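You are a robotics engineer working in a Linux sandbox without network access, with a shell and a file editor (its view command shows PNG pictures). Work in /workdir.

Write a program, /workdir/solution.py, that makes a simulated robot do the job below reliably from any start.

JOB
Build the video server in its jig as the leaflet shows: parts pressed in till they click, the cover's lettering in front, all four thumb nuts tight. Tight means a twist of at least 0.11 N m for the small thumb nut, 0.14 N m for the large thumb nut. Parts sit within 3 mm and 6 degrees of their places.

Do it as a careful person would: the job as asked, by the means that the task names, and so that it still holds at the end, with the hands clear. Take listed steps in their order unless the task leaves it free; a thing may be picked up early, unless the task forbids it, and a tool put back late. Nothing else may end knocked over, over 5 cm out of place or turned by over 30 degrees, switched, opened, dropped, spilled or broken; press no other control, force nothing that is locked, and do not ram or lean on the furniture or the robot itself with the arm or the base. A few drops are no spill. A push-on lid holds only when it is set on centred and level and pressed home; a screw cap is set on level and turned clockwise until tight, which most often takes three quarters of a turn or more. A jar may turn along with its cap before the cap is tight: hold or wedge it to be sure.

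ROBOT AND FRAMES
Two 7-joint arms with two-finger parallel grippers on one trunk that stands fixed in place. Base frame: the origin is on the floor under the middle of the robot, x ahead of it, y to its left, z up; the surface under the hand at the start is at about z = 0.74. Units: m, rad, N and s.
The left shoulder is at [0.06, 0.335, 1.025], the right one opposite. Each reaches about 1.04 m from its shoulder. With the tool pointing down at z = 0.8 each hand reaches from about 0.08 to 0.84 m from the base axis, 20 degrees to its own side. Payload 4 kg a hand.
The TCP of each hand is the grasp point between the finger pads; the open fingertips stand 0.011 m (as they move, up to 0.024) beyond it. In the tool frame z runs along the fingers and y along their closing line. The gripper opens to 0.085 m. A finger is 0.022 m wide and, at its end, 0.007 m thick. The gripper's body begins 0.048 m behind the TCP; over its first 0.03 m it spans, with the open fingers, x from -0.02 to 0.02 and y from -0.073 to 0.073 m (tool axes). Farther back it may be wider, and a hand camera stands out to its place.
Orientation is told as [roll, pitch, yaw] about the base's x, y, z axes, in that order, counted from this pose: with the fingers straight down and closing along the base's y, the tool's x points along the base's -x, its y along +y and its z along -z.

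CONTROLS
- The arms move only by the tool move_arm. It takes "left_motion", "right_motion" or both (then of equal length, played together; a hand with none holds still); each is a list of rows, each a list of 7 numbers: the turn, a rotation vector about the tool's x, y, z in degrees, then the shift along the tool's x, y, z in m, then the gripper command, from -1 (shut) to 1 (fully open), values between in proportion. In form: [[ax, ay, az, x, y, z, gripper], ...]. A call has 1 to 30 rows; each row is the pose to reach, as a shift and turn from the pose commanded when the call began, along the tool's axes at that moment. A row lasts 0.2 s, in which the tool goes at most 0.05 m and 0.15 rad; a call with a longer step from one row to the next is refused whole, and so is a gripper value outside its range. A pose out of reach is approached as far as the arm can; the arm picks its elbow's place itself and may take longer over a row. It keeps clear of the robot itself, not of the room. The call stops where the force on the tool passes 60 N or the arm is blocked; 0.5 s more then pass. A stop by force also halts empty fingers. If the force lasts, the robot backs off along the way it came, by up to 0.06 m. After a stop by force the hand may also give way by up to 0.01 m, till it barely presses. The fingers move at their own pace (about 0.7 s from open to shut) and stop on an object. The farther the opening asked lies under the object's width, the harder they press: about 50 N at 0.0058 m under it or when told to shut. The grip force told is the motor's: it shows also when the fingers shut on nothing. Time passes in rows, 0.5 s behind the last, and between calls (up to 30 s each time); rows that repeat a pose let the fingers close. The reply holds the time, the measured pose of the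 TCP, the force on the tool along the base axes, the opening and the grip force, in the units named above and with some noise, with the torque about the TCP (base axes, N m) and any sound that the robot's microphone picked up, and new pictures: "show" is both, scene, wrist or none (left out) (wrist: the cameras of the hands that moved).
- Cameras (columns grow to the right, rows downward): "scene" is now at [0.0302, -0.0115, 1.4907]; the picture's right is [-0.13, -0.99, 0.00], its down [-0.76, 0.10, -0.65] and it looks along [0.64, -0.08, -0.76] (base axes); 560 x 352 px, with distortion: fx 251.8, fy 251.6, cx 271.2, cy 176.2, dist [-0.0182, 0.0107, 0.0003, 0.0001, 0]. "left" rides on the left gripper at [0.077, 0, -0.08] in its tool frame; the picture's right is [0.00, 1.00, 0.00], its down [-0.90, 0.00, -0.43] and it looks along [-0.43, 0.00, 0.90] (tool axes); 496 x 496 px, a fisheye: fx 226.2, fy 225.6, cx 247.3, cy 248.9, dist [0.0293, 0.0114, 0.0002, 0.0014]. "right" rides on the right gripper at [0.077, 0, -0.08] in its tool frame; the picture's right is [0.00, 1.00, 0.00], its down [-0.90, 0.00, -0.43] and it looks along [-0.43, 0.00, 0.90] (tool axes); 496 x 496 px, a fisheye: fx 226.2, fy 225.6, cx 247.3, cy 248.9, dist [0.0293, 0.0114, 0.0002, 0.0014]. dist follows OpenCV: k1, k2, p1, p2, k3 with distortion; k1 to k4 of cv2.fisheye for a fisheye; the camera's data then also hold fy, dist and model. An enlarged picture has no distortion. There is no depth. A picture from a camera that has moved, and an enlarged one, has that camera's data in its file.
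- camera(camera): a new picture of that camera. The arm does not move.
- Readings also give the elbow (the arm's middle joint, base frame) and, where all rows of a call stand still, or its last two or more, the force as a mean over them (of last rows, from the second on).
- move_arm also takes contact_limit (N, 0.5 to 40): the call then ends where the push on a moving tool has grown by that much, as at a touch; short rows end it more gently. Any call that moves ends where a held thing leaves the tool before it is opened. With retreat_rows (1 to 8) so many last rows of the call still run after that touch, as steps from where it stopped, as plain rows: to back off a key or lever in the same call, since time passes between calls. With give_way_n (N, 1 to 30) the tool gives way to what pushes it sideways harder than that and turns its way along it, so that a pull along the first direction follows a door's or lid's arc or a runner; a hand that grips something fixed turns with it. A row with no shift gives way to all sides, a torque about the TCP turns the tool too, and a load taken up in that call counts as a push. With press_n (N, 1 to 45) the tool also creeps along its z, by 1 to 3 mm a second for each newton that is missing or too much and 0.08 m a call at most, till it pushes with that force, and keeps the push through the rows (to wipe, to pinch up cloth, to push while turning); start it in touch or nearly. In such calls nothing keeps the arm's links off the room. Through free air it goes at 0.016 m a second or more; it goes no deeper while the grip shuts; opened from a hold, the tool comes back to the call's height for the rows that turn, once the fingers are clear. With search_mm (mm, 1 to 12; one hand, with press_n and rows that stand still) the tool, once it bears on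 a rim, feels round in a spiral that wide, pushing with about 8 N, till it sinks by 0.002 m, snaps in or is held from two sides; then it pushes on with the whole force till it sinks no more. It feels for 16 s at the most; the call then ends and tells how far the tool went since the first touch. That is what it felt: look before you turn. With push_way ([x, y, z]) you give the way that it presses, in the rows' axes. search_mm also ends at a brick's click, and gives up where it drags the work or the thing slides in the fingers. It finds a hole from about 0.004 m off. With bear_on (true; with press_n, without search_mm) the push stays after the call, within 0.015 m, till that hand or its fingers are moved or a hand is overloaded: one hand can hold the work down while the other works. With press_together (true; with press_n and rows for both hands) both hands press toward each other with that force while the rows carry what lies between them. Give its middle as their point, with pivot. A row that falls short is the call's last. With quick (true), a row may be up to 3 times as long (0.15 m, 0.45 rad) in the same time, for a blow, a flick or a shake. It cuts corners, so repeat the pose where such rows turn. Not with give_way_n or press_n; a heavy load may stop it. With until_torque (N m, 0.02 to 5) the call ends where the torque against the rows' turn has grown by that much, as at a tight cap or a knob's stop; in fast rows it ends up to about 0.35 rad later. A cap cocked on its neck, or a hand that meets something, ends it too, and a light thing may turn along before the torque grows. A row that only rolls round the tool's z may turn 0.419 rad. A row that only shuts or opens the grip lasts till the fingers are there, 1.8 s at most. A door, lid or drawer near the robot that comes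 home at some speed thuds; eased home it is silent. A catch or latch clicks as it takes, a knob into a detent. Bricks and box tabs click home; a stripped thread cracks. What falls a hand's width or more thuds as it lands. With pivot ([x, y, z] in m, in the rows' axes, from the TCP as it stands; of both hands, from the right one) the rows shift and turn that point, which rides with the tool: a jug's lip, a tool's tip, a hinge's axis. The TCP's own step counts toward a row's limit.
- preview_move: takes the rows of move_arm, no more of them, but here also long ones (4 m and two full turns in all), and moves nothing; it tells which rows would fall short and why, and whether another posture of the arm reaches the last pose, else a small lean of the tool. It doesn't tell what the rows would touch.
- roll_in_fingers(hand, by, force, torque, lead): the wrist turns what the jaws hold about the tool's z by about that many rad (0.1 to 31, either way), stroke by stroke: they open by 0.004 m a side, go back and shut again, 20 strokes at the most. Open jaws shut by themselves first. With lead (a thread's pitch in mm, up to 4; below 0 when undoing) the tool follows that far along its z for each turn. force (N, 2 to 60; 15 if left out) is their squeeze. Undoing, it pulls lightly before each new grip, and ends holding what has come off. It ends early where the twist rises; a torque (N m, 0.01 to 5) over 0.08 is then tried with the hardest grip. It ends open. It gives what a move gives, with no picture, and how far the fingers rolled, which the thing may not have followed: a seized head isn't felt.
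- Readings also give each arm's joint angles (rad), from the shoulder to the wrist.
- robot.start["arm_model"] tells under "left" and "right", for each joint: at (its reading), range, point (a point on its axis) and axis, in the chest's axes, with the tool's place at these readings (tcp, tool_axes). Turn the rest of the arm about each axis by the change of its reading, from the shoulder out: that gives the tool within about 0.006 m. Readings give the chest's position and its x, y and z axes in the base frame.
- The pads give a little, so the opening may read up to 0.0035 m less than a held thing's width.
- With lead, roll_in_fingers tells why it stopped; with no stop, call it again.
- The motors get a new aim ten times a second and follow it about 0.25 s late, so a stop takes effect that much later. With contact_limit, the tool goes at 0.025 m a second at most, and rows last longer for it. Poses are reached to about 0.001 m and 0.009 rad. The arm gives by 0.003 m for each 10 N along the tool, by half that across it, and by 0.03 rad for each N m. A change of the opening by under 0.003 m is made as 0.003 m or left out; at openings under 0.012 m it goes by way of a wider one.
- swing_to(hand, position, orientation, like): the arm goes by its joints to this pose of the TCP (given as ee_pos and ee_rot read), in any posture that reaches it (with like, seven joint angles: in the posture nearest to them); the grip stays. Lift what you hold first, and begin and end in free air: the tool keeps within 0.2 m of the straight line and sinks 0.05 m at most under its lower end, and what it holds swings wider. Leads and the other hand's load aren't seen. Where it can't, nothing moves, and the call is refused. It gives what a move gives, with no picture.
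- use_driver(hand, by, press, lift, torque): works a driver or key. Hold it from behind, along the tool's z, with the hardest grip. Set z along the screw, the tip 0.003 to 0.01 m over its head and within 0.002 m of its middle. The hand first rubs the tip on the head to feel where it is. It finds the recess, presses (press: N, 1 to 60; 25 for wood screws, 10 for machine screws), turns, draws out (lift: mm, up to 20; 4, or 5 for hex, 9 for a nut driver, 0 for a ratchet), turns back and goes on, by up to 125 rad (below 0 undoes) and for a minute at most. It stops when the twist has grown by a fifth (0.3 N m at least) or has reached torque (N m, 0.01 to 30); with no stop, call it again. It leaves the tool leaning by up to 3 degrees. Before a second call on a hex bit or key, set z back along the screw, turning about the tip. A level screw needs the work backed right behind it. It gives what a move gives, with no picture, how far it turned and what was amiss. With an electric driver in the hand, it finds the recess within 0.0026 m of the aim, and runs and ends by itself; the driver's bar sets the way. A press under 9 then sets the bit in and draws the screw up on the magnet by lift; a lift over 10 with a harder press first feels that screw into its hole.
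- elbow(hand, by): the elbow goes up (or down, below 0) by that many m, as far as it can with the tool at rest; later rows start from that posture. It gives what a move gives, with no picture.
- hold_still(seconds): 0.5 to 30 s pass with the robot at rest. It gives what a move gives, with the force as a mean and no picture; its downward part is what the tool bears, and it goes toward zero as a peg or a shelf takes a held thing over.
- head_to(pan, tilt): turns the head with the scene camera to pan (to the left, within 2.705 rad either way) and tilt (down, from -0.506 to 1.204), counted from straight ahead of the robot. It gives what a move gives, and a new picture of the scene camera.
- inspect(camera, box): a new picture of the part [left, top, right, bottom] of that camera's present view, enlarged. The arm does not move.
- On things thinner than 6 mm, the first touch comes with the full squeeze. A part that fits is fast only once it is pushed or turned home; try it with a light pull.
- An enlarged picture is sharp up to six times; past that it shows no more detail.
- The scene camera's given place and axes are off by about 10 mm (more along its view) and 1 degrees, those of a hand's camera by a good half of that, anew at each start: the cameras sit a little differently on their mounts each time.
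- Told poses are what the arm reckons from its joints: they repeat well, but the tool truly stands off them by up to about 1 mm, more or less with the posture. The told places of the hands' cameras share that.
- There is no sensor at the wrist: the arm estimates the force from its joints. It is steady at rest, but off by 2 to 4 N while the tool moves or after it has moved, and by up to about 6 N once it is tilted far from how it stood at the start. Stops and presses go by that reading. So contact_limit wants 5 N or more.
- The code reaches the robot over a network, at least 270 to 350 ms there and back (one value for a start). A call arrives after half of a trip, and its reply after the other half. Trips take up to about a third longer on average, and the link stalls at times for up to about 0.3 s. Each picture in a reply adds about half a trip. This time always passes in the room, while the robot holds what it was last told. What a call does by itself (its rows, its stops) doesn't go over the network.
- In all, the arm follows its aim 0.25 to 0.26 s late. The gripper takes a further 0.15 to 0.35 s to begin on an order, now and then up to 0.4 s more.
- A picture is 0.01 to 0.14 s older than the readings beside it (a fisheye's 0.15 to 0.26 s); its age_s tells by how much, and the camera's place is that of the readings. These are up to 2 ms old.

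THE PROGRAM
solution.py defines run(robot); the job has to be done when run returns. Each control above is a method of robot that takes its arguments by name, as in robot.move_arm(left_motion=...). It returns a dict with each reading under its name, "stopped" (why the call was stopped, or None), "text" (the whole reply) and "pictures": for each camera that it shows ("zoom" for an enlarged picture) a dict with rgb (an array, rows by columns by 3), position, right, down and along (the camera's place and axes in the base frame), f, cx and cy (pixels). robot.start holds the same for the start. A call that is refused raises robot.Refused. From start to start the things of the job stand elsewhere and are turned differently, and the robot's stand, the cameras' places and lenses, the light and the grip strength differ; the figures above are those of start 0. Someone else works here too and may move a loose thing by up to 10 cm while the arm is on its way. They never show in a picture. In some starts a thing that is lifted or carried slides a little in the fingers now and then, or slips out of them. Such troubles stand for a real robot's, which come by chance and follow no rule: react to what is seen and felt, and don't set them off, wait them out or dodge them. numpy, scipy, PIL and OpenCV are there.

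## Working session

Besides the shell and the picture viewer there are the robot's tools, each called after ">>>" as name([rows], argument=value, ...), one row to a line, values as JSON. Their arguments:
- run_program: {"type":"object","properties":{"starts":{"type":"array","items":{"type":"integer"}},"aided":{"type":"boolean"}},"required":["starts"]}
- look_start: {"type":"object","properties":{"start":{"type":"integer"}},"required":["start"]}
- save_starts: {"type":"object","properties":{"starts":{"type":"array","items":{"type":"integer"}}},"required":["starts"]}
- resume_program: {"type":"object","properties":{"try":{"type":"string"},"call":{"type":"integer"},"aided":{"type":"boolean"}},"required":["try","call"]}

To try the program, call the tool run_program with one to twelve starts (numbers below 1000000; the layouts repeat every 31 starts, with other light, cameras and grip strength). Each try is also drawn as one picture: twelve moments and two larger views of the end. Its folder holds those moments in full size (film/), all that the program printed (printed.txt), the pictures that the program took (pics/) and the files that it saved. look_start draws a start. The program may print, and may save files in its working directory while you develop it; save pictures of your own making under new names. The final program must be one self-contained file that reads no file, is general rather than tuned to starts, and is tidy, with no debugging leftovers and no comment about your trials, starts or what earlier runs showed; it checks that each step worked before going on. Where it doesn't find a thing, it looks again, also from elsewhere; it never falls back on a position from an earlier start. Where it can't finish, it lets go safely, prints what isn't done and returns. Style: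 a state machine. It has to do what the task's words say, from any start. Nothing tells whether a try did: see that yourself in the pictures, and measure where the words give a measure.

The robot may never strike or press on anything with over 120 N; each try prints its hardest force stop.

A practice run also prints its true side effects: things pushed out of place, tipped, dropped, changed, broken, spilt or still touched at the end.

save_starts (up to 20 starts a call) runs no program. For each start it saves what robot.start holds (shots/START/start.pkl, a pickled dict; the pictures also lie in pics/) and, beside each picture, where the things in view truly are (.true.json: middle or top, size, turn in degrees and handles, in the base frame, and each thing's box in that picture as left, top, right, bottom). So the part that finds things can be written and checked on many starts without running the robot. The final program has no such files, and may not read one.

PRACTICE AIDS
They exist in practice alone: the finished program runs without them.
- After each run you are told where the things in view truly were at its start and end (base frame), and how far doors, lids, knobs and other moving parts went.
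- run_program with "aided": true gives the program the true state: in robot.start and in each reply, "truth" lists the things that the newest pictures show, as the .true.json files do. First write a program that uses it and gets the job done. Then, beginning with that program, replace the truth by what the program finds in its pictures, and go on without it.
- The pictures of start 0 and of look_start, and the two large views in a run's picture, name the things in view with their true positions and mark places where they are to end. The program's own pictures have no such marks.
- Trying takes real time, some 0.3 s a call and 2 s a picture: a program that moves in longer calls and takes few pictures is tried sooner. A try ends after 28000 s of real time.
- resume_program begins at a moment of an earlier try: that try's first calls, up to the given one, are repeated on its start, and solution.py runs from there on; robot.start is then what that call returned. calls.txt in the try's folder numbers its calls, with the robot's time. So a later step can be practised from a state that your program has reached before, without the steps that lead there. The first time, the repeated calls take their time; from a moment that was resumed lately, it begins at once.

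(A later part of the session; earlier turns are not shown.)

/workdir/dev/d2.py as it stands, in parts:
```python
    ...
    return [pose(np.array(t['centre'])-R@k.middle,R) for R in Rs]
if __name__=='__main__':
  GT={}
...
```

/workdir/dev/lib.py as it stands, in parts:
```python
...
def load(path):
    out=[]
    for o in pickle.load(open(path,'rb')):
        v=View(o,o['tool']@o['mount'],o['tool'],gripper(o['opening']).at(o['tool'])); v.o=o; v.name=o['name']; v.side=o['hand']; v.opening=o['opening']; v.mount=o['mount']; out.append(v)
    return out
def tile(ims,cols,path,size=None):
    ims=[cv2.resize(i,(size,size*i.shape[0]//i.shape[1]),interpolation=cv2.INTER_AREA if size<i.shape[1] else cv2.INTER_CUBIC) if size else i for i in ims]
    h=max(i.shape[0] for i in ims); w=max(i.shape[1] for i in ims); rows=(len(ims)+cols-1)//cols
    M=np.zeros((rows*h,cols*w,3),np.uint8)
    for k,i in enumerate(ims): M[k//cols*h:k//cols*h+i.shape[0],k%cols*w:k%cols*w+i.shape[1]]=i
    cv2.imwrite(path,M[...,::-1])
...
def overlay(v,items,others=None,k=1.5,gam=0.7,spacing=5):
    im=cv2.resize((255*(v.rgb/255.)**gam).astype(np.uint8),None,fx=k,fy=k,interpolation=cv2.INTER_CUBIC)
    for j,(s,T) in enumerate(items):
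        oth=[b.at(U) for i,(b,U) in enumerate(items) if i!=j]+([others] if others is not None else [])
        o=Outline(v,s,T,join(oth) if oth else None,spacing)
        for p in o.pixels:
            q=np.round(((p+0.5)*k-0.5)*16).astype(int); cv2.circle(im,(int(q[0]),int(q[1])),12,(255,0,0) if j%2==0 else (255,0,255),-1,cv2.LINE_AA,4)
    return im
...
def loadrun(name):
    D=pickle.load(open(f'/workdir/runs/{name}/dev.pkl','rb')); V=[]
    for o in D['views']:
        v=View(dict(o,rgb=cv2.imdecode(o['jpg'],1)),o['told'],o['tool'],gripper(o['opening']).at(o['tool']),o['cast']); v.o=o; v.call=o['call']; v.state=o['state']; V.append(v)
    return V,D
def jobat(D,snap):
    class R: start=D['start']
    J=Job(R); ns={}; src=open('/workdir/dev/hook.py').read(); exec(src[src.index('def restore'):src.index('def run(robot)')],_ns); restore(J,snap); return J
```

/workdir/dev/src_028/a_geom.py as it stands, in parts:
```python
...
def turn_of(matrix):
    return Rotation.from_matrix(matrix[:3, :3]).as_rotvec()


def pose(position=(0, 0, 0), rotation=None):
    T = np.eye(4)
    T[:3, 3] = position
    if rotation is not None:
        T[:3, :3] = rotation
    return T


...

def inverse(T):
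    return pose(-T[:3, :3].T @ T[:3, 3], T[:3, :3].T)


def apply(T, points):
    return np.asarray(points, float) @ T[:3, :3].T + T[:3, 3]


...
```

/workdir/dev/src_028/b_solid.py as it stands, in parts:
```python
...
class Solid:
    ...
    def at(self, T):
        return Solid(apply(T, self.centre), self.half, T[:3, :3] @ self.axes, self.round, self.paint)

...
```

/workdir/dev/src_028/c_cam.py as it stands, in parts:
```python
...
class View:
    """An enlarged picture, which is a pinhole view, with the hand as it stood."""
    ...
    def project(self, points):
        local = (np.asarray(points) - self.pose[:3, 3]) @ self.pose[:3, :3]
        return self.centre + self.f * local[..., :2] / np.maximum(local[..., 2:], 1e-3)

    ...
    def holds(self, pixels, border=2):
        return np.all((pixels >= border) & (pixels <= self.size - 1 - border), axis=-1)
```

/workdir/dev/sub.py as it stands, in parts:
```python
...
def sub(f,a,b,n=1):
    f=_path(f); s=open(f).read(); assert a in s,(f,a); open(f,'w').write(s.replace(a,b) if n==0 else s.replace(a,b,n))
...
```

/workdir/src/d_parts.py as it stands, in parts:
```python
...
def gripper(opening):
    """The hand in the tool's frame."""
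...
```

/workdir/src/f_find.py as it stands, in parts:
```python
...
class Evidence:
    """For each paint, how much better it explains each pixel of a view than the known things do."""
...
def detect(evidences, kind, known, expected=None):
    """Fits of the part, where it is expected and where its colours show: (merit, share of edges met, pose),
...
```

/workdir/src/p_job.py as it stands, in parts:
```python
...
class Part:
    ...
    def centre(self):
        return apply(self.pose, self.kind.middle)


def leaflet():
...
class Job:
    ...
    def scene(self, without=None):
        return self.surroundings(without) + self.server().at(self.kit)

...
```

View /workdir/runs/030_start2/film.png

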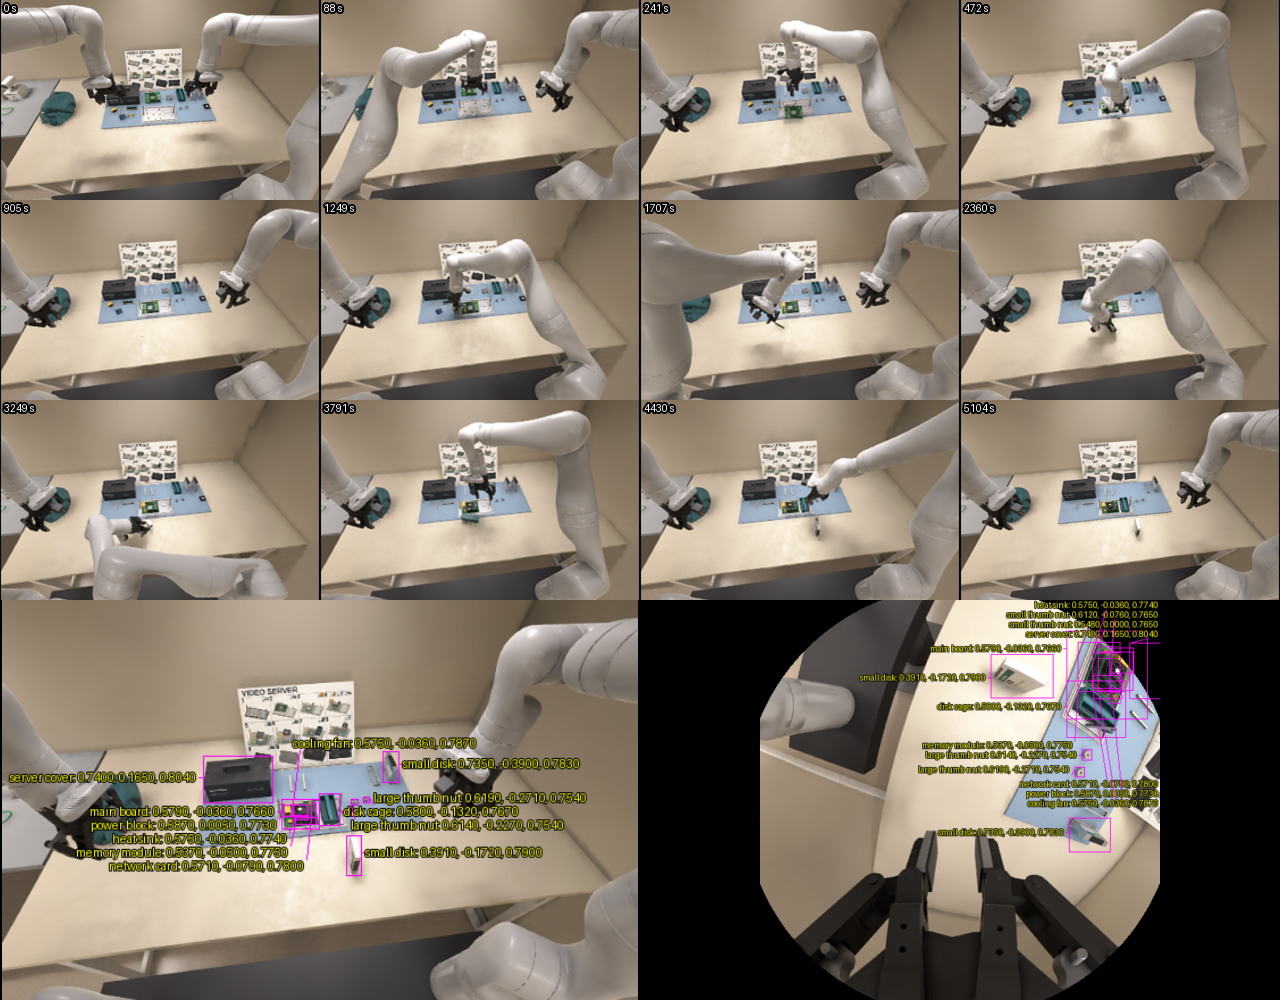

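```bash
cd /workdir && grep -v '# cost' runs/030_start2/log.txt | sed -n '/^\[1900 /,/^\[2001 /p' | cut -c1-210 | head -90; echo ....; grep -E 'FORCED|LANDED|TROUBLE|GAVE|# plan|# recognise|# server' runs/030_start2/log.txt | cut -c1-170 | sed -n '/^\[2057/,$p' | head -40; cat dev/lib.py
```

```text
[1900 4118s] # recognise small disk 0.41/0.30 0.34/0.03 0.29/0.22 err [-208.17  122.41   -2.96] tilt 12/90
[1906 4130s] # recognise small disk 0.82/0.74 0.82/0.74 0.82/0.74 err [ 0.6  -0.16 -0.51] tilt 90/90
[1906 4130s] == locate small disk
[1912 4141s] # recognise small disk 0.70/0.66 0.70/0.66 0.65/0.61 err [ 0.82 -0.06 -0.04] tilt 90/90
[1912 4141s] == plan small disk
[1912 4141s] # plan small disk right tool [52.56  0.   28.23] z [-1.  0. -0.] y [0. 1. 0.] w 15.0 aside [-154.93 -100.04   41.99] tilts [0, 0]
[1912 4141s] == grip small disk
[1915 4152s] # pregrasp small disk 0.71 [-0.38 -0.29 -0.24  0.02 -0.09  0.15] err [ 0.44 -0.26 -0.22] tilt 90/90
[1917 4157s] # gripped small disk 0.0147 0.015 40.7
[1918 4158s] == align small disk
[1922 4168s] # in hand small disk 0.86 [-0.36  0.21 -0.24  0.06 -0.08 -0.16] err [-0.03 -0.84  0.54] tilt 90/90
[1922 4168s] == set_aside small disk
[1924 4172s]     move_arm {'contact_limit': 7} stopped in row 8 (right hand): CONTACT 
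[1924 4172s] # down small disk [ 0.91 -0.44  0.35  0.06  0.03  0.05] F [-0.7  0.4 -0.3] w 0.0147
[1926 4175s] == locate small disk
[1932 4185s] # recognise small disk 0.60/0.26 0.52/0.65 0.42/0.07 err [ 48.75  72.85 -42.62] tilt 90/90
[1932 4185s] !! TROUBLE the small disk is not where it was
[1932 4185s] == recover small disk
[1935 4194s] # server 0.63 [-0.01  0.31  0.    0.   -0.    0.02]
[1935 4194s] == survey small disk
[1945 4212s]     off right 5 [-0.49 -2.11 -0.41 -0.12  0.19 -0.06] F [ 0.5 -0.1  4.6] w 0.0272 0.0
[1960 4231s] # recognise server cover 0.93/0.74 0.91/0.71 0.87/0.70 err [ 0.87 -0.38 -2.97] tilt 0/0
[1960 4231s] # recognise small disk 0.82/0.63 0.82/0.68 0.81/0.62 err [-0.47 -0.    0.27] tilt 1/0
[1960 4231s] # recognise large thumb nut 1.27/0.85 1.25/0.84 0.96/0.67 err [ 0.33 -0.41 -0.7 ] tilt 0/0
[1960 4231s] # recognise large thumb nut 1.21/0.82 1.19/0.81 0.82/0.56 err [-0.09 -0.16 -0.11] tilt 0/0
[1960 4231s] == choose small disk
[1960 4231s] == locate small disk
[1960 4231s] == search small disk
[1967 4270s] # recognise small disk 0.76/0.80 0.11/0.00 0.07/0.00 err [-14.16   6.25  18.32] tilt 92/0
[1967 4270s] == locate small disk
[1973 4283s] # recognise small disk 0.91/0.86 0.59/0.59 0.36/0.60 err [-0.12  0.17 -0.35] tilt 0/0
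[1973 4283s] == plan small disk
[1973 4283s] # plan small disk NONE
[1973 4283s] !! TROUBLE there is no way to hold the small disk
[1973 4283s] == recover small disk
[1976 4296s] # server 0.54 [ 0.44 -0.55 -0.    0.   -0.   -0.04]
[1976 4296s] == locate small disk
[1982 4309s] # recognise small disk 0.85/0.80 0.58/0.46 0.34/0.24 err [ 0.29 -0.39 -0.14] tilt 0/0
[1982 4309s] == plan small disk
[1982 4309s] # plan small disk NONE
[1982 4309s] !! TROUBLE there is no way to hold the small disk
[1982 4309s] == recover small disk
[1985 4327s] # server 0.45 [ 0.27 -1.49 -0.   -0.    0.   -0.14]
[1985 4327s] == locate small disk
[1991 4339s] # recognise small disk 0.89/0.83 0.34/0.35 0.17/0.18 err [-0.19 -0.43  0.04] tilt 0/0
[1991 4339s] == plan small disk
[1991 4339s] # plan small disk NONE
[1991 4339s] !! TROUBLE there is no way to hold the small disk
[1991 4339s] == recover small disk
[1994 4357s] # server slid 0.4904 0.4892 [ 0.05 11.43 -0.    0.   -0.    0.84]
[1994 4357s] # server 0.49 [ 0.59 -0.2  -0.    0.   -0.    0.04]
[1994 4357s] == locate small disk
[1994 4357s] # GAVE UP small disk
[1994 4357s] == choose small disk
[1994 4357s] == locate small disk
[2000 4368s] # recognise small disk 1.20/0.86 0.49/0.36 0.45/0.25 err [ 0.23 -0.47  0.02] tilt 0/0
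[2000 4368s] == plan small disk
[2000 4368s] # plan small disk NONE
[2000 4368s] !! TROUBLE there is no way to hold the small disk
[2000 4368s] == recover small disk
[2003 4376s] # server slid 0.0 0.0 [-13.14  -5.78  -0.    -0.    -0.   -23.86]
[2003 4376s] # server 0.0 [ 0. -0.  0. -0. -0. -0.]
[2003 4376s] == locate small disk
[2009 4386s] # recognise small disk 1.13/0.75 0.45/0.26 0.39/0.37 err [ 0.22 -0.75  0.03] tilt 0/0
[2009 4386s] == plan small disk
[2009 4386s] # plan small disk NONE
[2009 4386s] !! TROUBLE there is no way to hold the small disk
[2009 4386s] == recover small disk
[2012 4394s] # server slid 0.0 0.0 [-13.14  -5.78  -0.    -0.    -0.   -23.86]
[2012 4394s] # server 0.0 [ 0. -0.  0. -0. -0. -0.]
[2012 4394s] == locate small disk
[2013 4398s]     off right 9 [ 2.39  0.01 -0.25  0.2   0.14  0.33] F [ 0.1 -0.6  3.7] w 0.0272 0.1
[2018 4404s] # recognise small disk 1.13/0.75 0.49/0.37 0.38/0.38 err [-0.14 -0.27 -0.14] tilt 0/0
[2018 4404s] == plan small disk
[2018 4404s] # plan small disk NONE
[2018 4404s] !! TROUBLE there is no way to hold the small disk
[2018 4404s] == recover small disk
[2021 4413s] # server slid 0.0 0.0 [-13.14  -5.78  -0.    -0.    -0.   -23.86]
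[2021 4413s] # server 0.0 [ 0. -0.  0. -0. -0. -0.]
[2021 4413s] == locate small disk
[2027 4423s] # recognise small disk 1.12/0.75 0.43/0.25 0.40/0.39 err [-0.03 -0.4  -0.01] tilt 0/0
[2027 4423s] == plan small disk
[2027 4423s] # plan small disk NONE
[2027 4423s] !! TROUBLE there is no way to hold the small disk
[2027 4423s] == recover small disk
[2030 4431s] # server slid 0.0 0.0 [-13.14  -5.78  -0.    -0.    -0.   -23.86]
[2030 4431s] # server 0.0 [ 0. -0.  0. -0. -0. -0.]
[2030 4431s] == survey small disk
[2051 4466s]     off right 12 [ 1.57 -2.22 -0.5   0.28 -0.08  0.17] F [-0.7 -1.9  2.1] w 0.0272 0.0
[2057 4475s] # recognise server cover 0.97/0.73 0.85/0.73 0.84/0.72 err [ 0.03  0.1  -1.99] tilt 1/0
....
[2057 4475s] # recognise server cover 0.97/0.73 0.85/0.73 0.84/0.72 err [ 0.03  0.1  -1.99] tilt 1/0
[2057 4475s] # recognise large thumb nut 0.57/0.26 0.52/0.00 0.52/0.14 err [12.4  46.5  33.24] tilt 0/0
[2057 4475s] # recognise large thumb nut 0.57/0.24 0.52/0.00 0.52/0.14 err [-81.42 280.99  33.38] tilt 0/0
[2064 4497s] # recognise small disk 1.14/0.79 0.39/0.29 0.32/0.18 err [ 0.08 -0.38 -0.1 ] tilt 0/0
[2064 4497s] # plan small disk NONE
[2064 4497s] !! TROUBLE there is no way to hold the small disk
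[2067 4505s] # server slid 0.0 0.0 [-13.14  -5.78  -0.    -0.    -0.   -23.86]
[2067 4505s] # server 0.0 [ 0. -0.  0. -0. -0. -0.]
[2073 4515s] # recognise small disk 1.13/0.75 0.39/0.38 0.36/0.37 err [ 0.05 -0.36 -0.19] tilt 0/0
[2073 4515s] # plan small disk NONE
[2073 4515s] !! TROUBLE there is no way to hold the small disk
[2076 4523s] # server slid 0.0 0.0 [-13.14  -5.78  -0.    -0.    -0.   -23.86]
[2076 4523s] # server 0.0 [ 0. -0.  0. -0. -0. -0.]
[2082 4534s] # recognise small disk 1.14/0.76 0.51/0.38 0.38/0.21 err [ 0.02 -0.5  -0.11] tilt 0/0
[2082 4534s] # plan small disk NONE
[2082 4534s] !! TROUBLE there is no way to hold the small disk
[2085 4542s] # server slid 0.0 0.0 [-13.14  -5.78  -0.    -0.    -0.   -23.86]
[2085 4542s] # server 0.0 [ 0. -0.  0. -0. -0. -0.]
[2085 4542s] # GAVE UP small disk
[2092 4556s] # recognise server cover 1.21/0.69 0.64/0.26 0.56/0.18 err [ 0.07 -0.07 -1.28] tilt 1/0
[2092 4556s] # plan server cover NONE
[2092 4556s] !! TROUBLE there is no way to hold the server cover
[2096 4568s] # server slid 0.0 0.0 [-13.12  -5.78  -0.    -0.    -0.   -23.86]
[2096 4568s] # server 0.0 [ 0. -0.  0. -0. -0. -0.]
[2103 4582s] # recognise server cover 1.21/0.69 0.62/0.24 0.56/0.18 err [ 0.37  0.26 -1.24] tilt 1/0
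[2103 4582s] # plan server cover NONE
[2103 4582s] !! TROUBLE there is no way to hold the server cover
[2107 4593s] # server slid 0.0 0.0 [-13.12  -5.78  -0.    -0.    -0.   -23.86]
[2107 4593s] # server 0.0 [ 0. -0.  0. -0. -0. -0.]
[2114 4607s] # recognise server cover 1.21/0.69 0.64/0.26 0.56/0.18 err [-0.01  0.01 -1.01] tilt 1/0
[2114 4607s] # plan server cover NONE
[2114 4607s] !! TROUBLE there is no way to hold the server cover
[2118 4618s] # server slid 0.0 0.0 [-13.12  -5.78  -0.    -0.    -0.   -23.86]
[2118 4618s] # server 0.0 [ 0. -0.  0. -0. -0. -0.]
[2125 4632s] # recognise server cover 1.21/0.70 0.63/0.24 0.56/0.18 err [ 0.17  0.1  -0.99] tilt 1/0
[2125 4632s] # plan server cover NONE
[2125 4632s] !! TROUBLE there is no way to hold the server cover
[2129 4643s] # server slid 0.0 0.0 [-13.12  -5.78  -0.    -0.    -0.   -23.86]
[2129 4643s] # server 0.0 [ 0. -0.  0. -0. -0. -0.]
[2156 4689s] # recognise large thumb nut 0.63/0.30 0.58/0.29 0.54/0.24 err [-75.37  38.56  32.62] tilt 0/0
import pickle,glob,sys,os,time
_ns=globals()
for _f in sorted(glob.glob('/workdir/src/*.py')): exec(compile(open(_f).read(),_f,'exec'),_ns)
np.set_printoptions(precision=4,suppress=True,linewidth=200)
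def load(path):
    out=[]
    for o in pickle.load(open(path,'rb')):
        v=View(o,o['tool']@o['mount'],o['tool'],gripper(o['opening']).at(o['tool'])); v.o=o; v.name=o['name']; v.side=o['hand']; v.opening=o['opening']; v.mount=o['mount']; out.append(v)
    return out
def tile(ims,cols,path,size=None):
    ims=[cv2.resize(i,(size,size*i.shape[0]//i.shape[1]),interpolation=cv2.INTER_AREA if size<i.shape[1] else cv2.INTER_CUBIC) if size else i for i in ims]
    h=max(i.shape[0] for i in ims); w=max(i.shape[1] for i in ims); rows=(len(ims)+cols-1)//cols
    M=np.zeros((rows*h,cols*w,3),np.uint8)
    for k,i in enumerate(ims): M[k//cols*h:k//cols*h+i.shape[0],k%cols*w:k%cols*w+i.shape[1]]=i
    cv2.imwrite(path,M[...,::-1])
def ortho(v,T,ax,off,x0,x1,y0,y1,res=0.00033,grid=0.01,gam=0.7):
    xs=np.arange(x0,x1,res); ys=np.arange(y0,y1,res); X,Y=np.meshgrid(xs,ys)
    P=np.zeros(X.shape+(3,)); P[...,ax[0]]=X; P[...,ax[1]]=Y; P[...,3-ax[0]-ax[1]]=off
    uv=v.project(apply(T,P)).astype(np.float32)
    im=cv2.remap(v.rgb,uv[...,0],uv[...,1],cv2.INTER_CUBIC)
    im=(255*(im/255.)**gam).astype(np.uint8)
    for x in np.arange(np.ceil(x0/grid)*grid,x1-res,grid):
        u=int(round((x-x0)/res)); im[::6,u]=(255,0,0); cv2.putText(im,f'{x*1000:.0f}',(u+2,12),0,0.35,(255,0,0),1)
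    for y in np.arange(np.ceil(y0/grid)*grid,y1-res,grid):
        u=int(round((y-y0)/res)); im[u,::6]=(255,0,0); cv2.putText(im,f'{y*1000:.0f}',(2,u-2),0,0.35,(255,0,0),1)
    return im
def overlay(v,items,others=None,k=1.5,gam=0.7,spacing=5):
    im=cv2.resize((255*(v.rgb/255.)**gam).astype(np.uint8),None,fx=k,fy=k,interpolation=cv2.INTER_CUBIC)
    for j,(s,T) in enumerate(items):
        oth=[b.at(U) for i,(b,U) in enumerate(items) if i!=j]+([others] if others is not None else [])
        o=Outline(v,s,T,join(oth) if oth else None,spacing)
        for p in o.pixels:
            q=np.round(((p+0.5)*k-0.5)*16).astype(int); cv2.circle(im,(int(q[0]),int(q[1])),12,(255,0,0) if j%2==0 else (255,0,255),-1,cv2.LINE_AA,4)
    return im
def geofit(views,build,par,T0,free,cal=None,reach=0.003,others=None,sig=1.0,pose_spread=(.01,.01,.01,.05,.05,.1),jit=0.0003,calfree=False,verbose=True):
    """fit geometry parameters (dict, mm), the pose and per-view jitter"""
    par=dict(par); n=len(views); names=list(free)
    D=np.eye(4) if cal is None else cal
    sp=np.r_[pose_spread,[0.01]*6 if calfree else [1e-7]*6,[jit]*(3*n)]
    def mk(i): 
        v=views[i]
        return lambda x:(shifted(v.tool@v.mount@nudged(D,x[6:12]),x[12+3*i:15+3*i]),nudged(T0,x[:6]))
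    pl=[mk(i) for i in range(n)]
    x,sc=adjust([(v,build(**par),others,p) for v,p in zip(views,pl)],sp,reach)
    p0=dict(par)
    seen=lambda p,x:(lambda c,T:inverse(c)@T)(*p(x))
    for width in [1.2,0.8,0.8,0.6,0.5,0.4,0.4] if names else []:
        S=build(**par); dS=[build(**{**par,k:par[k]+0.01}) for k in names]
        O=[]
        for v,p in zip(views,pl):
            v.pose,T=p(x); scale=v.f/np.linalg.norm(T[:3,3]-v.pose[:3,3])
            o=Outline(v,S,T,others,4); o.search(seen(p,x),max(4,1.3*width*MM*scale)); 
            loc=np.einsum('ni,nij->nj',o.points-S.centre[o.owners],S.axes[o.owners])/S.half[o.owners]
            o.dp=np.stack([(d.centre[o.owners]+np.einsum('nij,nj->ni',d.axes[o.owners],loc*d.half[o.owners])-o.points)/0.01 for d in dS],2)
            O.append((o,p,max(0.9,0.5*width*MM*scale)))
        for it in range(4):
            g=np.array([par[k]-p0[k] for k in names])
            A=np.diag(1/np.r_[sp,[sig]*len(names)]**2); b=-A@np.r_[x,g]
            for o,p,spread in O:
                now=seen(p,x); ap,tr,_=o.misfit(now,spread)
                ch=np.stack([offset(seen(p,x+st),now) for st in np.eye(len(x))*1e-6],1)/1e-6
                sl=o.slopes(now); J=np.c_[sl@ch,np.einsum('ni,nik->nk',sl[:,:3]@now[:3,:3],o.dp)]
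                A+=J.T@(J*tr[:,None]); b+=J.T@(tr*ap)
            d=np.linalg.solve(A,b); x=x+d[:len(x)]
            for k,e in zip(names,d[len(x):]): par[k]+=e
            for o,p,_ in O: o.points=o.points+o.dp@d[len(x):]
        sc=np.concatenate([o.misfit(seen(p,x),1.3*s)[2] for o,p,s in O]).mean()
    for v,p in zip(views,pl): v.pose=p(x)[0]
    T=nudged(T0,x[:6])
    if verbose:
        print('score',round(sc,3),'pos',T[:3,3],'rot',np.degrees(turn_of(T)),'jit',np.round(np.abs(x[12:]).max()*1000,2))
        print({k:round(float(par[k]),2) for k in names})
    return par,T,nudged(D,x[6:12]),x
def load10(s):
    cal=pickle.load(open('/workdir/dev/cal10.pkl','rb')); V=load(f'/workdir/runs/010_start{s}/survey.pkl')
    for v in V: v.pose=v.told=v.tool@cal[s,v.side][0]
    C=cal[s,'right'][1]
    for h in ('left','right'):
        cast=np.median([colour_cast(v,paints_seen(v,(FIXTURES+CHASSIS.solid).at(C)+v.hand),'mat') for v in V if v.side==h and v.name=='cal'],0)
        for v in V:
            if v.side==h: v.cast=cast
    return V,C
def note(*a): pass
def loadrun(name):
    D=pickle.load(open(f'/workdir/runs/{name}/dev.pkl','rb')); V=[]
    for o in D['views']:
        v=View(dict(o,rgb=cv2.imdecode(o['jpg'],1)),o['told'],o['tool'],gripper(o['opening']).at(o['tool']),o['cast']); v.o=o; v.call=o['call']; v.state=o['state']; V.append(v)
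    return V,D
def jobat(D,snap):
    class R: start=D['start']
    J=Job(R); ns={}; src=open('/workdir/dev/hook.py').read(); exec(src[src.index('def restore'):src.index('def run(robot)')],_ns); restore(J,snap); return J
```

```bash
cd /workdir && cat > dev/t.py <<'E'
exec(open('/workdir/dev/lib.py').read())
V,D=loadrun('030_start2')
for key in D['states']:
    if key[1]=='plan' and key[0] in (1794,1973,2000,2092):
        J=jobat(D,D['states'][key]); print(key,J.kit[:3,3],np.degrees(turn_of(J.kit)))
        for p in J.parts:
            if not p.seated: print('  ',p.kind.name,None if p.pose is None else (apply(inverse(J.kit),p.centre())*1000,p.pose[2,:3]))
E
python dev/t.py
```

```text
(1794, 'plan') [ 0.5797 -0.071   0.7477] [0.022  0.0056 0.331 ]
   small disk (array([ 153.9211, -259.988 ,   35.0698]), array([0.0003, 0.0005, 1.    ]))
   small disk (array([ 153.1621, -319.6792,   35.7527]), array([-0.0085,  0.0047,  1.    ]))
   server cover (array([161.7572, 234.9625,  53.9222]), array([-0.008, -0.003,  1.   ]))
   large thumb nut (array([  33.8755, -156.6985,    5.9299]), array([-0.001 , -0.0009,  1.    ]))
   large thumb nut (array([  38.1192, -200.4039,    6.4828]), array([-0.0007,  0.0028,  1.    ]))
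(1973, 'plan') [ 0.5801 -0.0706  0.7477] [0.0228 0.0052 0.342 ]
   small disk (array([ 152.7972, -319.0265,   34.8722]), array([-0.0002,  0.0001,  1.    ]))
   small disk (array([ 152.4467, -319.199 ,   35.4869]), array([-0.008 ,  0.0049,  1.    ]))
   server cover (array([162.0904, 233.3842,  52.9211]), array([-0.006 , -0.0043,  1.    ]))
   large thumb nut (array([  33.2679, -156.4952,    5.6347]), array([-0.001 , -0.0006,  1.    ]))
   large thumb nut (array([  37.578 , -200.1079,    6.2349]), array([-0.    , -0.0006,  1.    ]))
(2000, 'plan') [ 0.5814 -0.0728  0.7477] [0.0229 0.0051 0.1978]
   small disk (array([ 145.2725, -202.782 ,   16.106 ]), array([-0.0015,  0.0013,  1.    ]))
   server cover (array([152.4967, 150.9756,  24.0904]), array([-0.006 , -0.0043,  1.    ]))
   large thumb nut (array([ 30.8044, -98.609 ,   2.589 ]), array([-0.001 , -0.0006,  1.    ]))
   large thumb nut (array([  35.0087, -126.4976,    2.8682]), array([-0.    , -0.0006,  1.    ]))
(2092, 'plan') [ 0.5814 -0.0728  0.7477] [0.0229 0.0051 0.1978]
   server cover (array([151.7346, 151.1795,  24.8555]), array([-0.0104, -0.0064,  0.9999]))
   large thumb nut (array([ 42.4435, -68.7323,  17.9312]), array([-0.0007, -0.0004,  1.    ]))
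   large thumb nut (array([-46.0218,  80.9143,  17.9002]), array([-0.0002, -0.0001,  1.    ]))
```

```bash
cd /workdir && cat > dev/t.py <<'E'
exec(open('/workdir/dev/lib.py').read())
V,D=loadrun('030_start2')
import collections
print(collections.Counter(v.state for v in V))
sel=[v for v in V if 730<v.call<=750 or 1245<v.call<=1268 or 1838<v.call<=1852 or 1926<v.call<=1932]
print([(v.call,v.state) for v in sel])
tile([v.rgb for v in sel],6,'/workdir/v/a.png',300)
E
python dev/t.py; nproc; free -g | head -2
```

```text
Counter({'search': 170, 'locate': 116, 'survey': 56, 'recover': 38, 'grip': 25, 'sample0': 20, 'sample1': 15, 'align': 14, 'check': 7})
[(735, 'sample0'), (738, 'sample0'), (741, 'search'), (744, 'search'), (747, 'search'), (750, 'search'), (1250, 'sample0'), (1253, 'sample0'), (1256, 'sample1'), (1259, 'sample1'), (1262, 'sample1'), (1265, 'search'), (1268, 'search'), (1843, 'sample0'), (1846, 'sample0'), (1849, 'search'), (1852, 'search'), (1929, 'locate'), (1932, 'locate')]
2
               total        used        free      shared  buff/cache   available
Mem:               3           0           3           0           0           3
```

View /workdir/v/a.png

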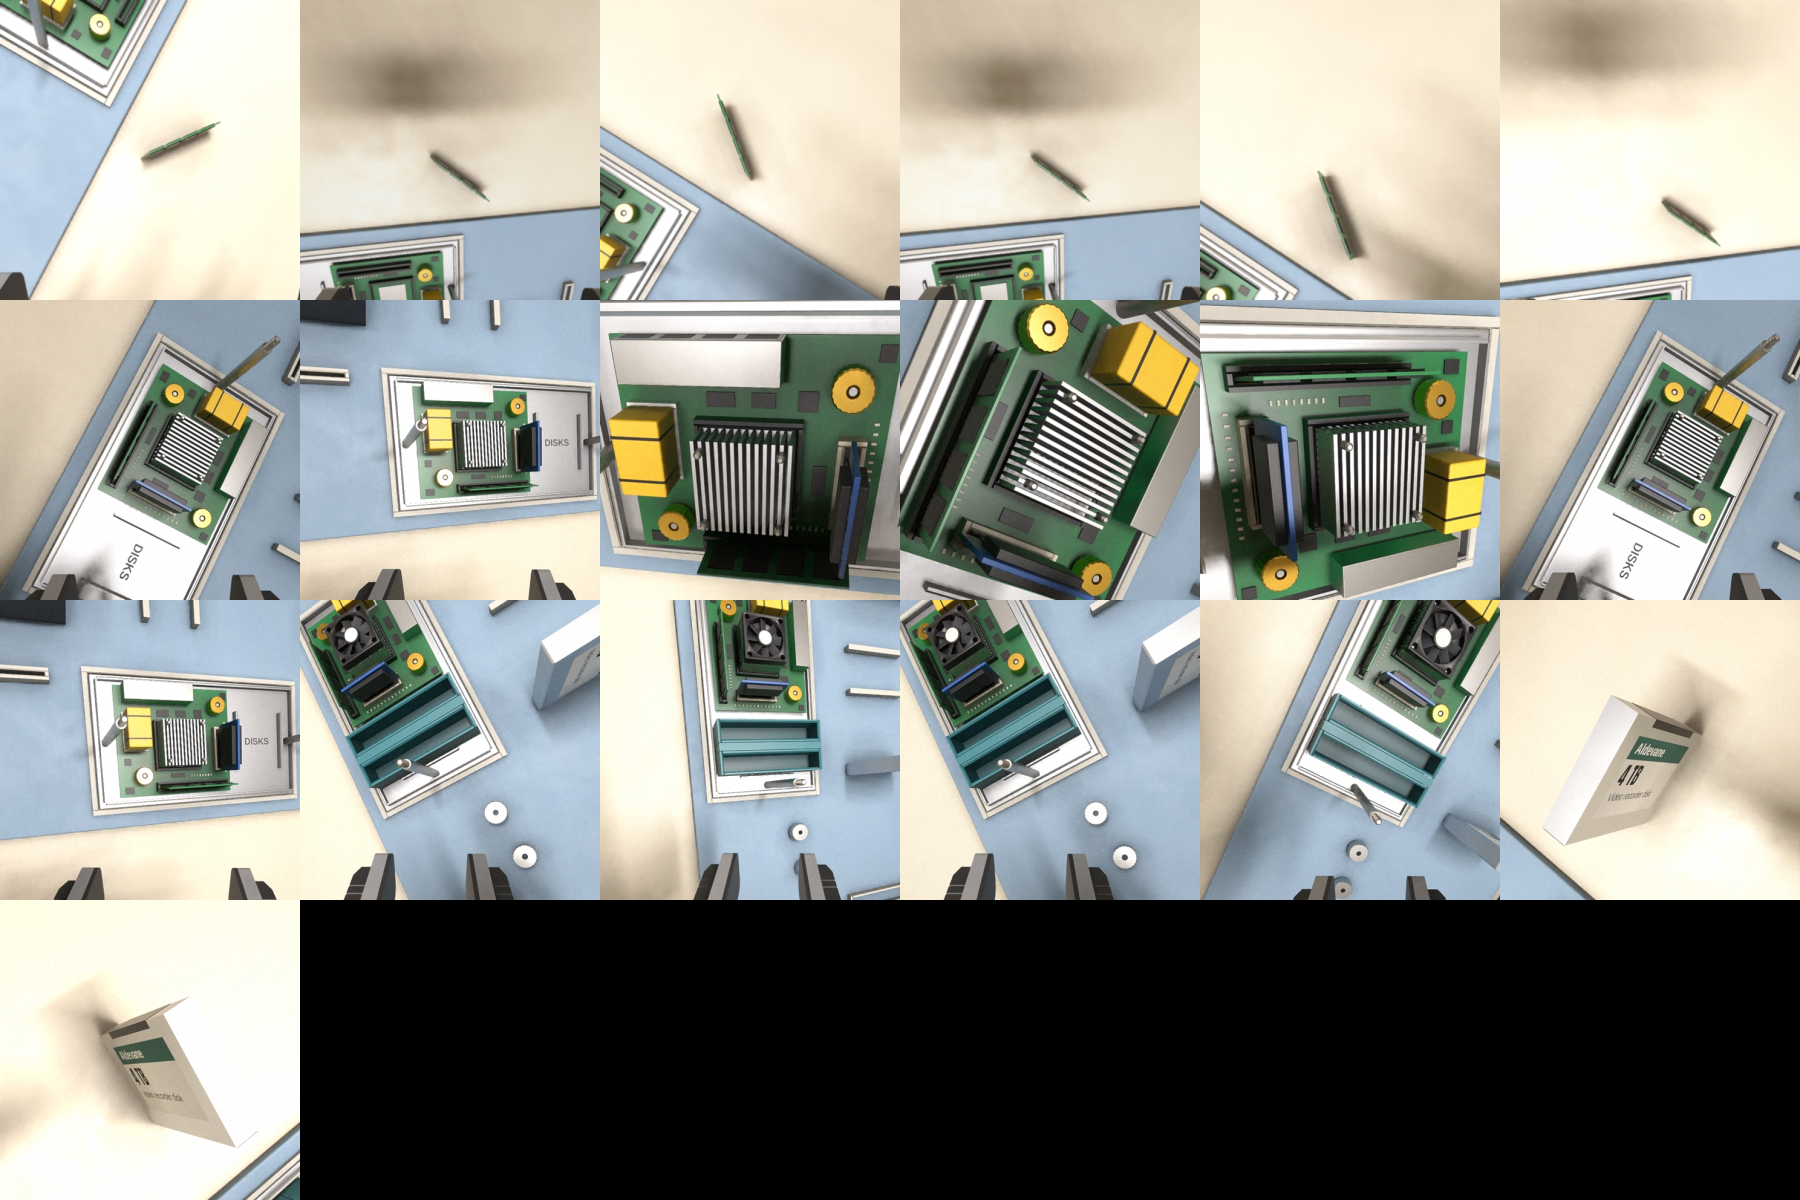

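```bash
cd /workdir && cp -r src dev/src_030 && cat dev/sub.py && cat > dev/p.py <<'E'
exec(open('/workdir/dev/sub.py').read())
sub('a_geom.py','''def inverse(T):
    return pose(-T[:3, :3].T @ T[:3, 3], T[:3, :3].T)
''','''def inverse(T):
    return np.linalg.inv(T)
''')
E
python dev/p.py; cat > dev/mkbench.py <<'E'
exec(open('/workdir/dev/lib.py').read())
cases=[]
for name in sys.argv[1:]:
    D=pickle.load(open(f'/workdir/runs/{name}/dev.pkl','rb')); keys=sorted(k[0] for k in D['states']); G={}
    for o in D['views']:
        if o['state'] in('locate','search','sample0','sample1') and o['snap']['part'] is not None:
            k=max(c for c in keys if c<o['call']); G.setdefault((k,o['state']),[]).append(o)
    for (k,state),os_ in G.items():
        if name.startswith('030') and k>1960: continue
        if state=='sample0': continue
        n=3 if state=='sample1' else 2
        for i in range(0,len(os_)-1,n):
            g=os_[i:i+n]; J=jobat(D,g[0]['snap']); part=J.part
            others=[apply(J.kit@p.seat,p.kind.middle) if p.seated else p.centre() for p in J.parts if p is not part and p.kind is part.kind and (p.seated or p.pose is not None)]
            ts=[t for t in g[-1]['truth'].get(part.kind.name,[]) if all(np.linalg.norm(np.array(t['centre'])-c)>0.008 for c in others)]
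            if state=='locate' and part.setbacks==0 and not any(c['run']==name and c['part']==g[0]['snap']['part'] for c in cases) and name[:3]!='030' and name!='028_start8': continue
            cases.append(dict(run=name,call=g[-1]['call'],state=state,part=g[0]['snap']['part'],views=g,truth=ts[0] if ts else None,start=D['start']))
    print(name,len(cases))
pickle.dump(cases,open('/workdir/dev/bench.pkl','wb'))
E
ls runs | sed -n '/^019/,$p' | tr '\n' ' '; python dev/mkbench.py 028_start8 028_start1 028_start19 029_start2 030_start2; ls -la dev/bench.pkl
```

```text
def _path(f):
    return '/workdir/'+(f if '/' in f else f'src/{f}.py')
def sub(f,a,b,n=1):
    f=_path(f); s=open(f).read(); assert a in s,(f,a); open(f,'w').write(s.replace(a,b) if n==0 else s.replace(a,b,n))
def between(f,a,b,new):
    """replace from the start of a up to (not including) b; b=None: to the end"""
    f=_path(f); s=open(f).read(); i=s.index(a); j=len(s) if b is None else s.index(b,i+1); open(f,'w').write(s[:i]+new+s[j:])
019_start19 020_start19 021_start19 022_start19 023_start0 023_start8 024_start0 025_start0 025_start19 026_start0 027_start0 028_start1 028_start19 028_start8 029_start2 030_start2 028_start8 20
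028_start1 72
028_start19 85
029_start2 114
030_start2 230
-rw-r--r-- 1 agent agent 142589969 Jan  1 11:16 dev/bench.pklTraceback (most recent call last):
  File "/workdir/dev/p.py", line 2, in <module>
    sub('a_geom.py','''def inverse(T):
    ~~~^^^^^^^^^^^^^^^^^^^^^^^^^^^^^^^
        return pose(-T[:3, :3].T @ T[:3, 3], T[:3, :3].T)
        ^^^^^^^^^^^^^^^^^^^^^^^^^^^^^^^^^^^^^^^^^^^^^^^^^
    ''','''def inverse(T):
    ^^^^^^^^^^^^^^^^^^^^^^
        return np.linalg.inv(T)
        ^^^^^^^^^^^^^^^^^^^^^^^
    ''')
    ^^^^
  File "<string>", line 4, in sub
FileNotFoundError: [Errno 2] No such file or directory: '/workdir/src/a_geom.py.py'
```

```bash
cd /workdir && sed -i 's/a_geom.py/a_geom/' dev/p.py && python dev/p.py && python - <<'E'
s=open('/workdir/dev/mkbench.py').read()
s=s.replace("ts=[t for t in g[-1]['truth']","later=g[-1]\n            for o in D['views']:\n                if o['call']>g[-1]['call']:\n                    if o['state'] in('align','check','sample0') or o['snap']['part']!=g[0]['snap']['part']: break\n                    later=o\n                    if o['state']=='grip': break\n            ts=[t for t in later['truth']")
open('/workdir/dev/mkbench.py','w').write(s)
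E
python dev/mkbench.py 028_start8 028_start1 028_start19 029_start2 030_start2 
cat > dev/bench.py <<'E'
exec(open('/workdir/dev/lib.py').read())
import multiprocessing as mp
cv2.setNumThreads(1)
C=pickle.load(open('/workdir/dev/bench.pkl','rb'))
def setup(c):
    J=jobat(c,c['views'][0]['snap'])
    V=[View(dict(o,rgb=cv2.imdecode(o['jpg'],1)),o['told'],o['tool'],gripper(o['opening']).at(o['tool']),o['cast']) for o in c['views']]
    t=c['truth']; vis=t is not None and all(v.holds(v.project(np.array(t['centre'])),0.3*J.part.kind.radius*v.f/0.3) for v in V)
    some=t is not None and any(v.holds(v.project(np.array(t['centre'])),-J.part.kind.radius*v.f/0.3) for v in V)
    return J,V,vis,some
def right(c,kind,T):
    t=c['truth']
    if t is None: return False
    tilt=np.degrees(np.arccos(np.clip(T[2,2],-1,1)))
    return np.linalg.norm(apply(T,kind.middle)-t['centre'])<0.0035 and abs(tilt-t['tilt'])<10
def one(i):
    c=C[i]; J,V,vis,some=setup(c); p=J.part; known=J.scene(p); t0=time.process_time()
    F=DETECT(J,V,known,c)
    return i,vis,some,[(f,right(c,p.kind,f[2])) for f in F],time.process_time()-t0
def DETECT(J,V,known,c): return detect([Evidence(v,known+v.hand) for v in V],J.part.kind,known,None)
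def main(idx,out):
    with mp.Pool(2) as P: R=P.map(one,idx,1)
    pickle.dump(R,open(out,'wb')); report(R)
def report(R):
    ok=n=0; fp=[]
    for i,vis,some,F,dt in R:
        c=C[i]; name=leaflet()[c['part']].kind.name
        good=[f for f,r in F if r]; bad=[f for f,r in F if not r]
        s=lambda l:f'{l[0][0]:.2f}/{l[0][1]:.2f}' if l else '-'
        if vis:
            n+=1; ok+=bool(F and F[0][1])
            if not(F and F[0][1] and F[0][0][0]>0.65): print(i,c['run'],c['call'],c['state'],name,'tilt',c['truth']['tilt'],'true',s(good),'false',s(bad),np.round((apply(bad[0][2],leaflet()[c['part']].kind.middle)-c['truth']['centre'])*1000) if bad else '')
        elif not some and bad: fp.append((round(bad[0][0],2),i))
    print('visible',n,'best right',ok,'false',[(float(a),b) for a,b in sorted(fp)[::-1][:12]],len(fp),'cpu',np.mean([r[4] for r in R]).round(1),np.max([r[4] for r in R]).round(1))
if __name__=='__main__': main(range(len(C)),'/workdir/dev/b0.pkl')
E
export OMP_NUM_THREADS=1 OPENBLAS_NUM_THREADS=1; time python dev/bench.py
```

```text
028_start8 20
028_start1 72
028_start19 85
029_start2 114
030_start2 230
20 028_start1 115 search small thumb nut tilt 149 true - false 0.73/0.56 [-2. -1. -3.]
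21 028_start1 121 locate small thumb nut tilt 149 true - false 0.54/0.37 [ 3. -1. -5.]
46 028_start1 604 search small thumb nut tilt 180 true 0.97/0.80 false 1.06/0.78 [ 1. -0. -0.]
74 028_start19 361 locate memory module tilt 6 true - false 0.73/0.61 [42. 34.  1.]
76 028_start19 379 search memory module tilt 6 true - false 0.48/0.45 [ 11. -44.  -3.]
77 028_start19 385 search memory module tilt 6 true - false 0.70/0.66 [-37.  80.  -8.]
79 028_start19 398 search memory module tilt 6 true 0.58/0.59 false 0.55/0.55 [ 3. -1. -8.]
80 028_start19 405 locate memory module tilt 6 true - false 0.56/0.53 [ 2. 91. -7.]
81 028_start19 468 locate memory module tilt 4 true - false 0.67/0.56 [  4. -60.  -3.]
82 028_start19 479 locate memory module tilt 4 true - false 0.35/0.27 [ 77. -47.  -7.]
83 028_start19 485 search memory module tilt 4 true - false 0.66/0.90 [ -3.  37. -22.]
84 028_start19 491 locate memory module tilt 4 true - false 0.67/0.71 [82. 46. 12.]
88 029_start2 138 sample1 main board tilt 11 true - false 0.30/0.31 [ -6.  -1. -13.]
90 029_start2 150 locate main board tilt 11 true - false 0.55/0.39 [-1. -1. -2.]
103 029_start2 520 sample1 power block tilt 77 true - false 0.45/0.35 [-1.  1. -1.]
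115 030_start2 744 search memory module tilt 0 true - false 0.43/0.50 [12. 15. -1.]
116 030_start2 750 search memory module tilt 0 true - false 0.12/0.26 [-18. -22.   0.]
133 030_start2 865 search memory module tilt 0 true - false 0.20/0.32 [19. 25. -1.]
134 030_start2 871 search memory module tilt 0 true - false 0.39/0.42 [ 9. 12. -0.]
161 030_start2 1093 search memory module tilt 62 true 0.85/0.84 false 0.87/0.82 [ 4. -0.  1.]
164 030_start2 1151 locate memory module tilt 119 true - false 0.85/0.78 [ 1. -1. -2.]
169 030_start2 1262 sample1 heat sink tilt 0 true - false 0.23/0.33 [-48. -57.  37.]
170 030_start2 1268 search heat sink tilt 0 true - false 0.22/0.22 [ 67. 156.   2.]
171 030_start2 1274 search heat sink tilt 0 true - false 0.12/0.00 [ 68. 124. -15.]
176 030_start2 1310 search heat sink tilt 0 true - false 0.32/0.31 [100. 201.  77.]
178 030_start2 1323 search heat sink tilt 0 true - false 0.32/0.22 [ 71. 119.  -6.]
194 030_start2 1453 search heat sink tilt 0 true - false 0.58/0.59 [-1.  1. 10.]
195 030_start2 1460 locate heat sink tilt 0 true 0.77/0.72 false 0.82/0.82 [ 0. -0. -4.]
205 030_start2 1661 sample1 disk cage tilt 3 true 1.17/0.75 false 1.20/0.90 [ 0. -1. -0.]
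207 030_start2 1673 locate disk cage tilt 3 true 1.20/0.81 false 1.23/0.92 [-0. -1. -0.]
215 030_start2 1819 sample1 small disk tilt 17 true - false 0.63/0.45 [ -8.  -0. -10.]
216 030_start2 1825 search small disk tilt 17 true - false 0.73/0.70 [ -6.  -3. -14.]
224 030_start2 1894 search small disk tilt 90 true - false 0.49/0.44 [ 33. -22.  -1.]
228 030_start2 1932 locate small disk tilt 90 true - false 0.60/0.26 [ 49.  73. -43.]
visible 158 best right 125 false [(0.76, 229), (0.66, 222), (0.62, 174), (0.6, 148), (0.57, 188), (0.56, 151), (0.46, 193), (0.46, 152), (0.43, 183), (0.37, 186), (0.37, 180), (0.34, 150)] 32 cpu 2.2 13.8
real	4m19.491s
user	8m25.507s
sys	0m2.635s
```

```bash
cd /workdir && cat > dev/t.py <<'E'
exec(open('/workdir/dev/bench.py').read().split("if __name__")[0])
for i in (215,224,228,20,103,164,88,229,222,174,148):
    c=C[i]; J,V,vis,some=setup(c); R=pickle.load(open('/workdir/dev/b0.pkl','rb'))[i]
    ims=globals().setdefault('ims',[])
    for v in V[:2]: ims.append(overlay(v,[(J.part.kind.solid,R[3][0][0][2])],J.scene(J.part),k=1.0))
print(V[0].size)
tile(ims,6,'/workdir/v/a.png',320)
E
python dev/t.py
```

```text
[496 496]
```

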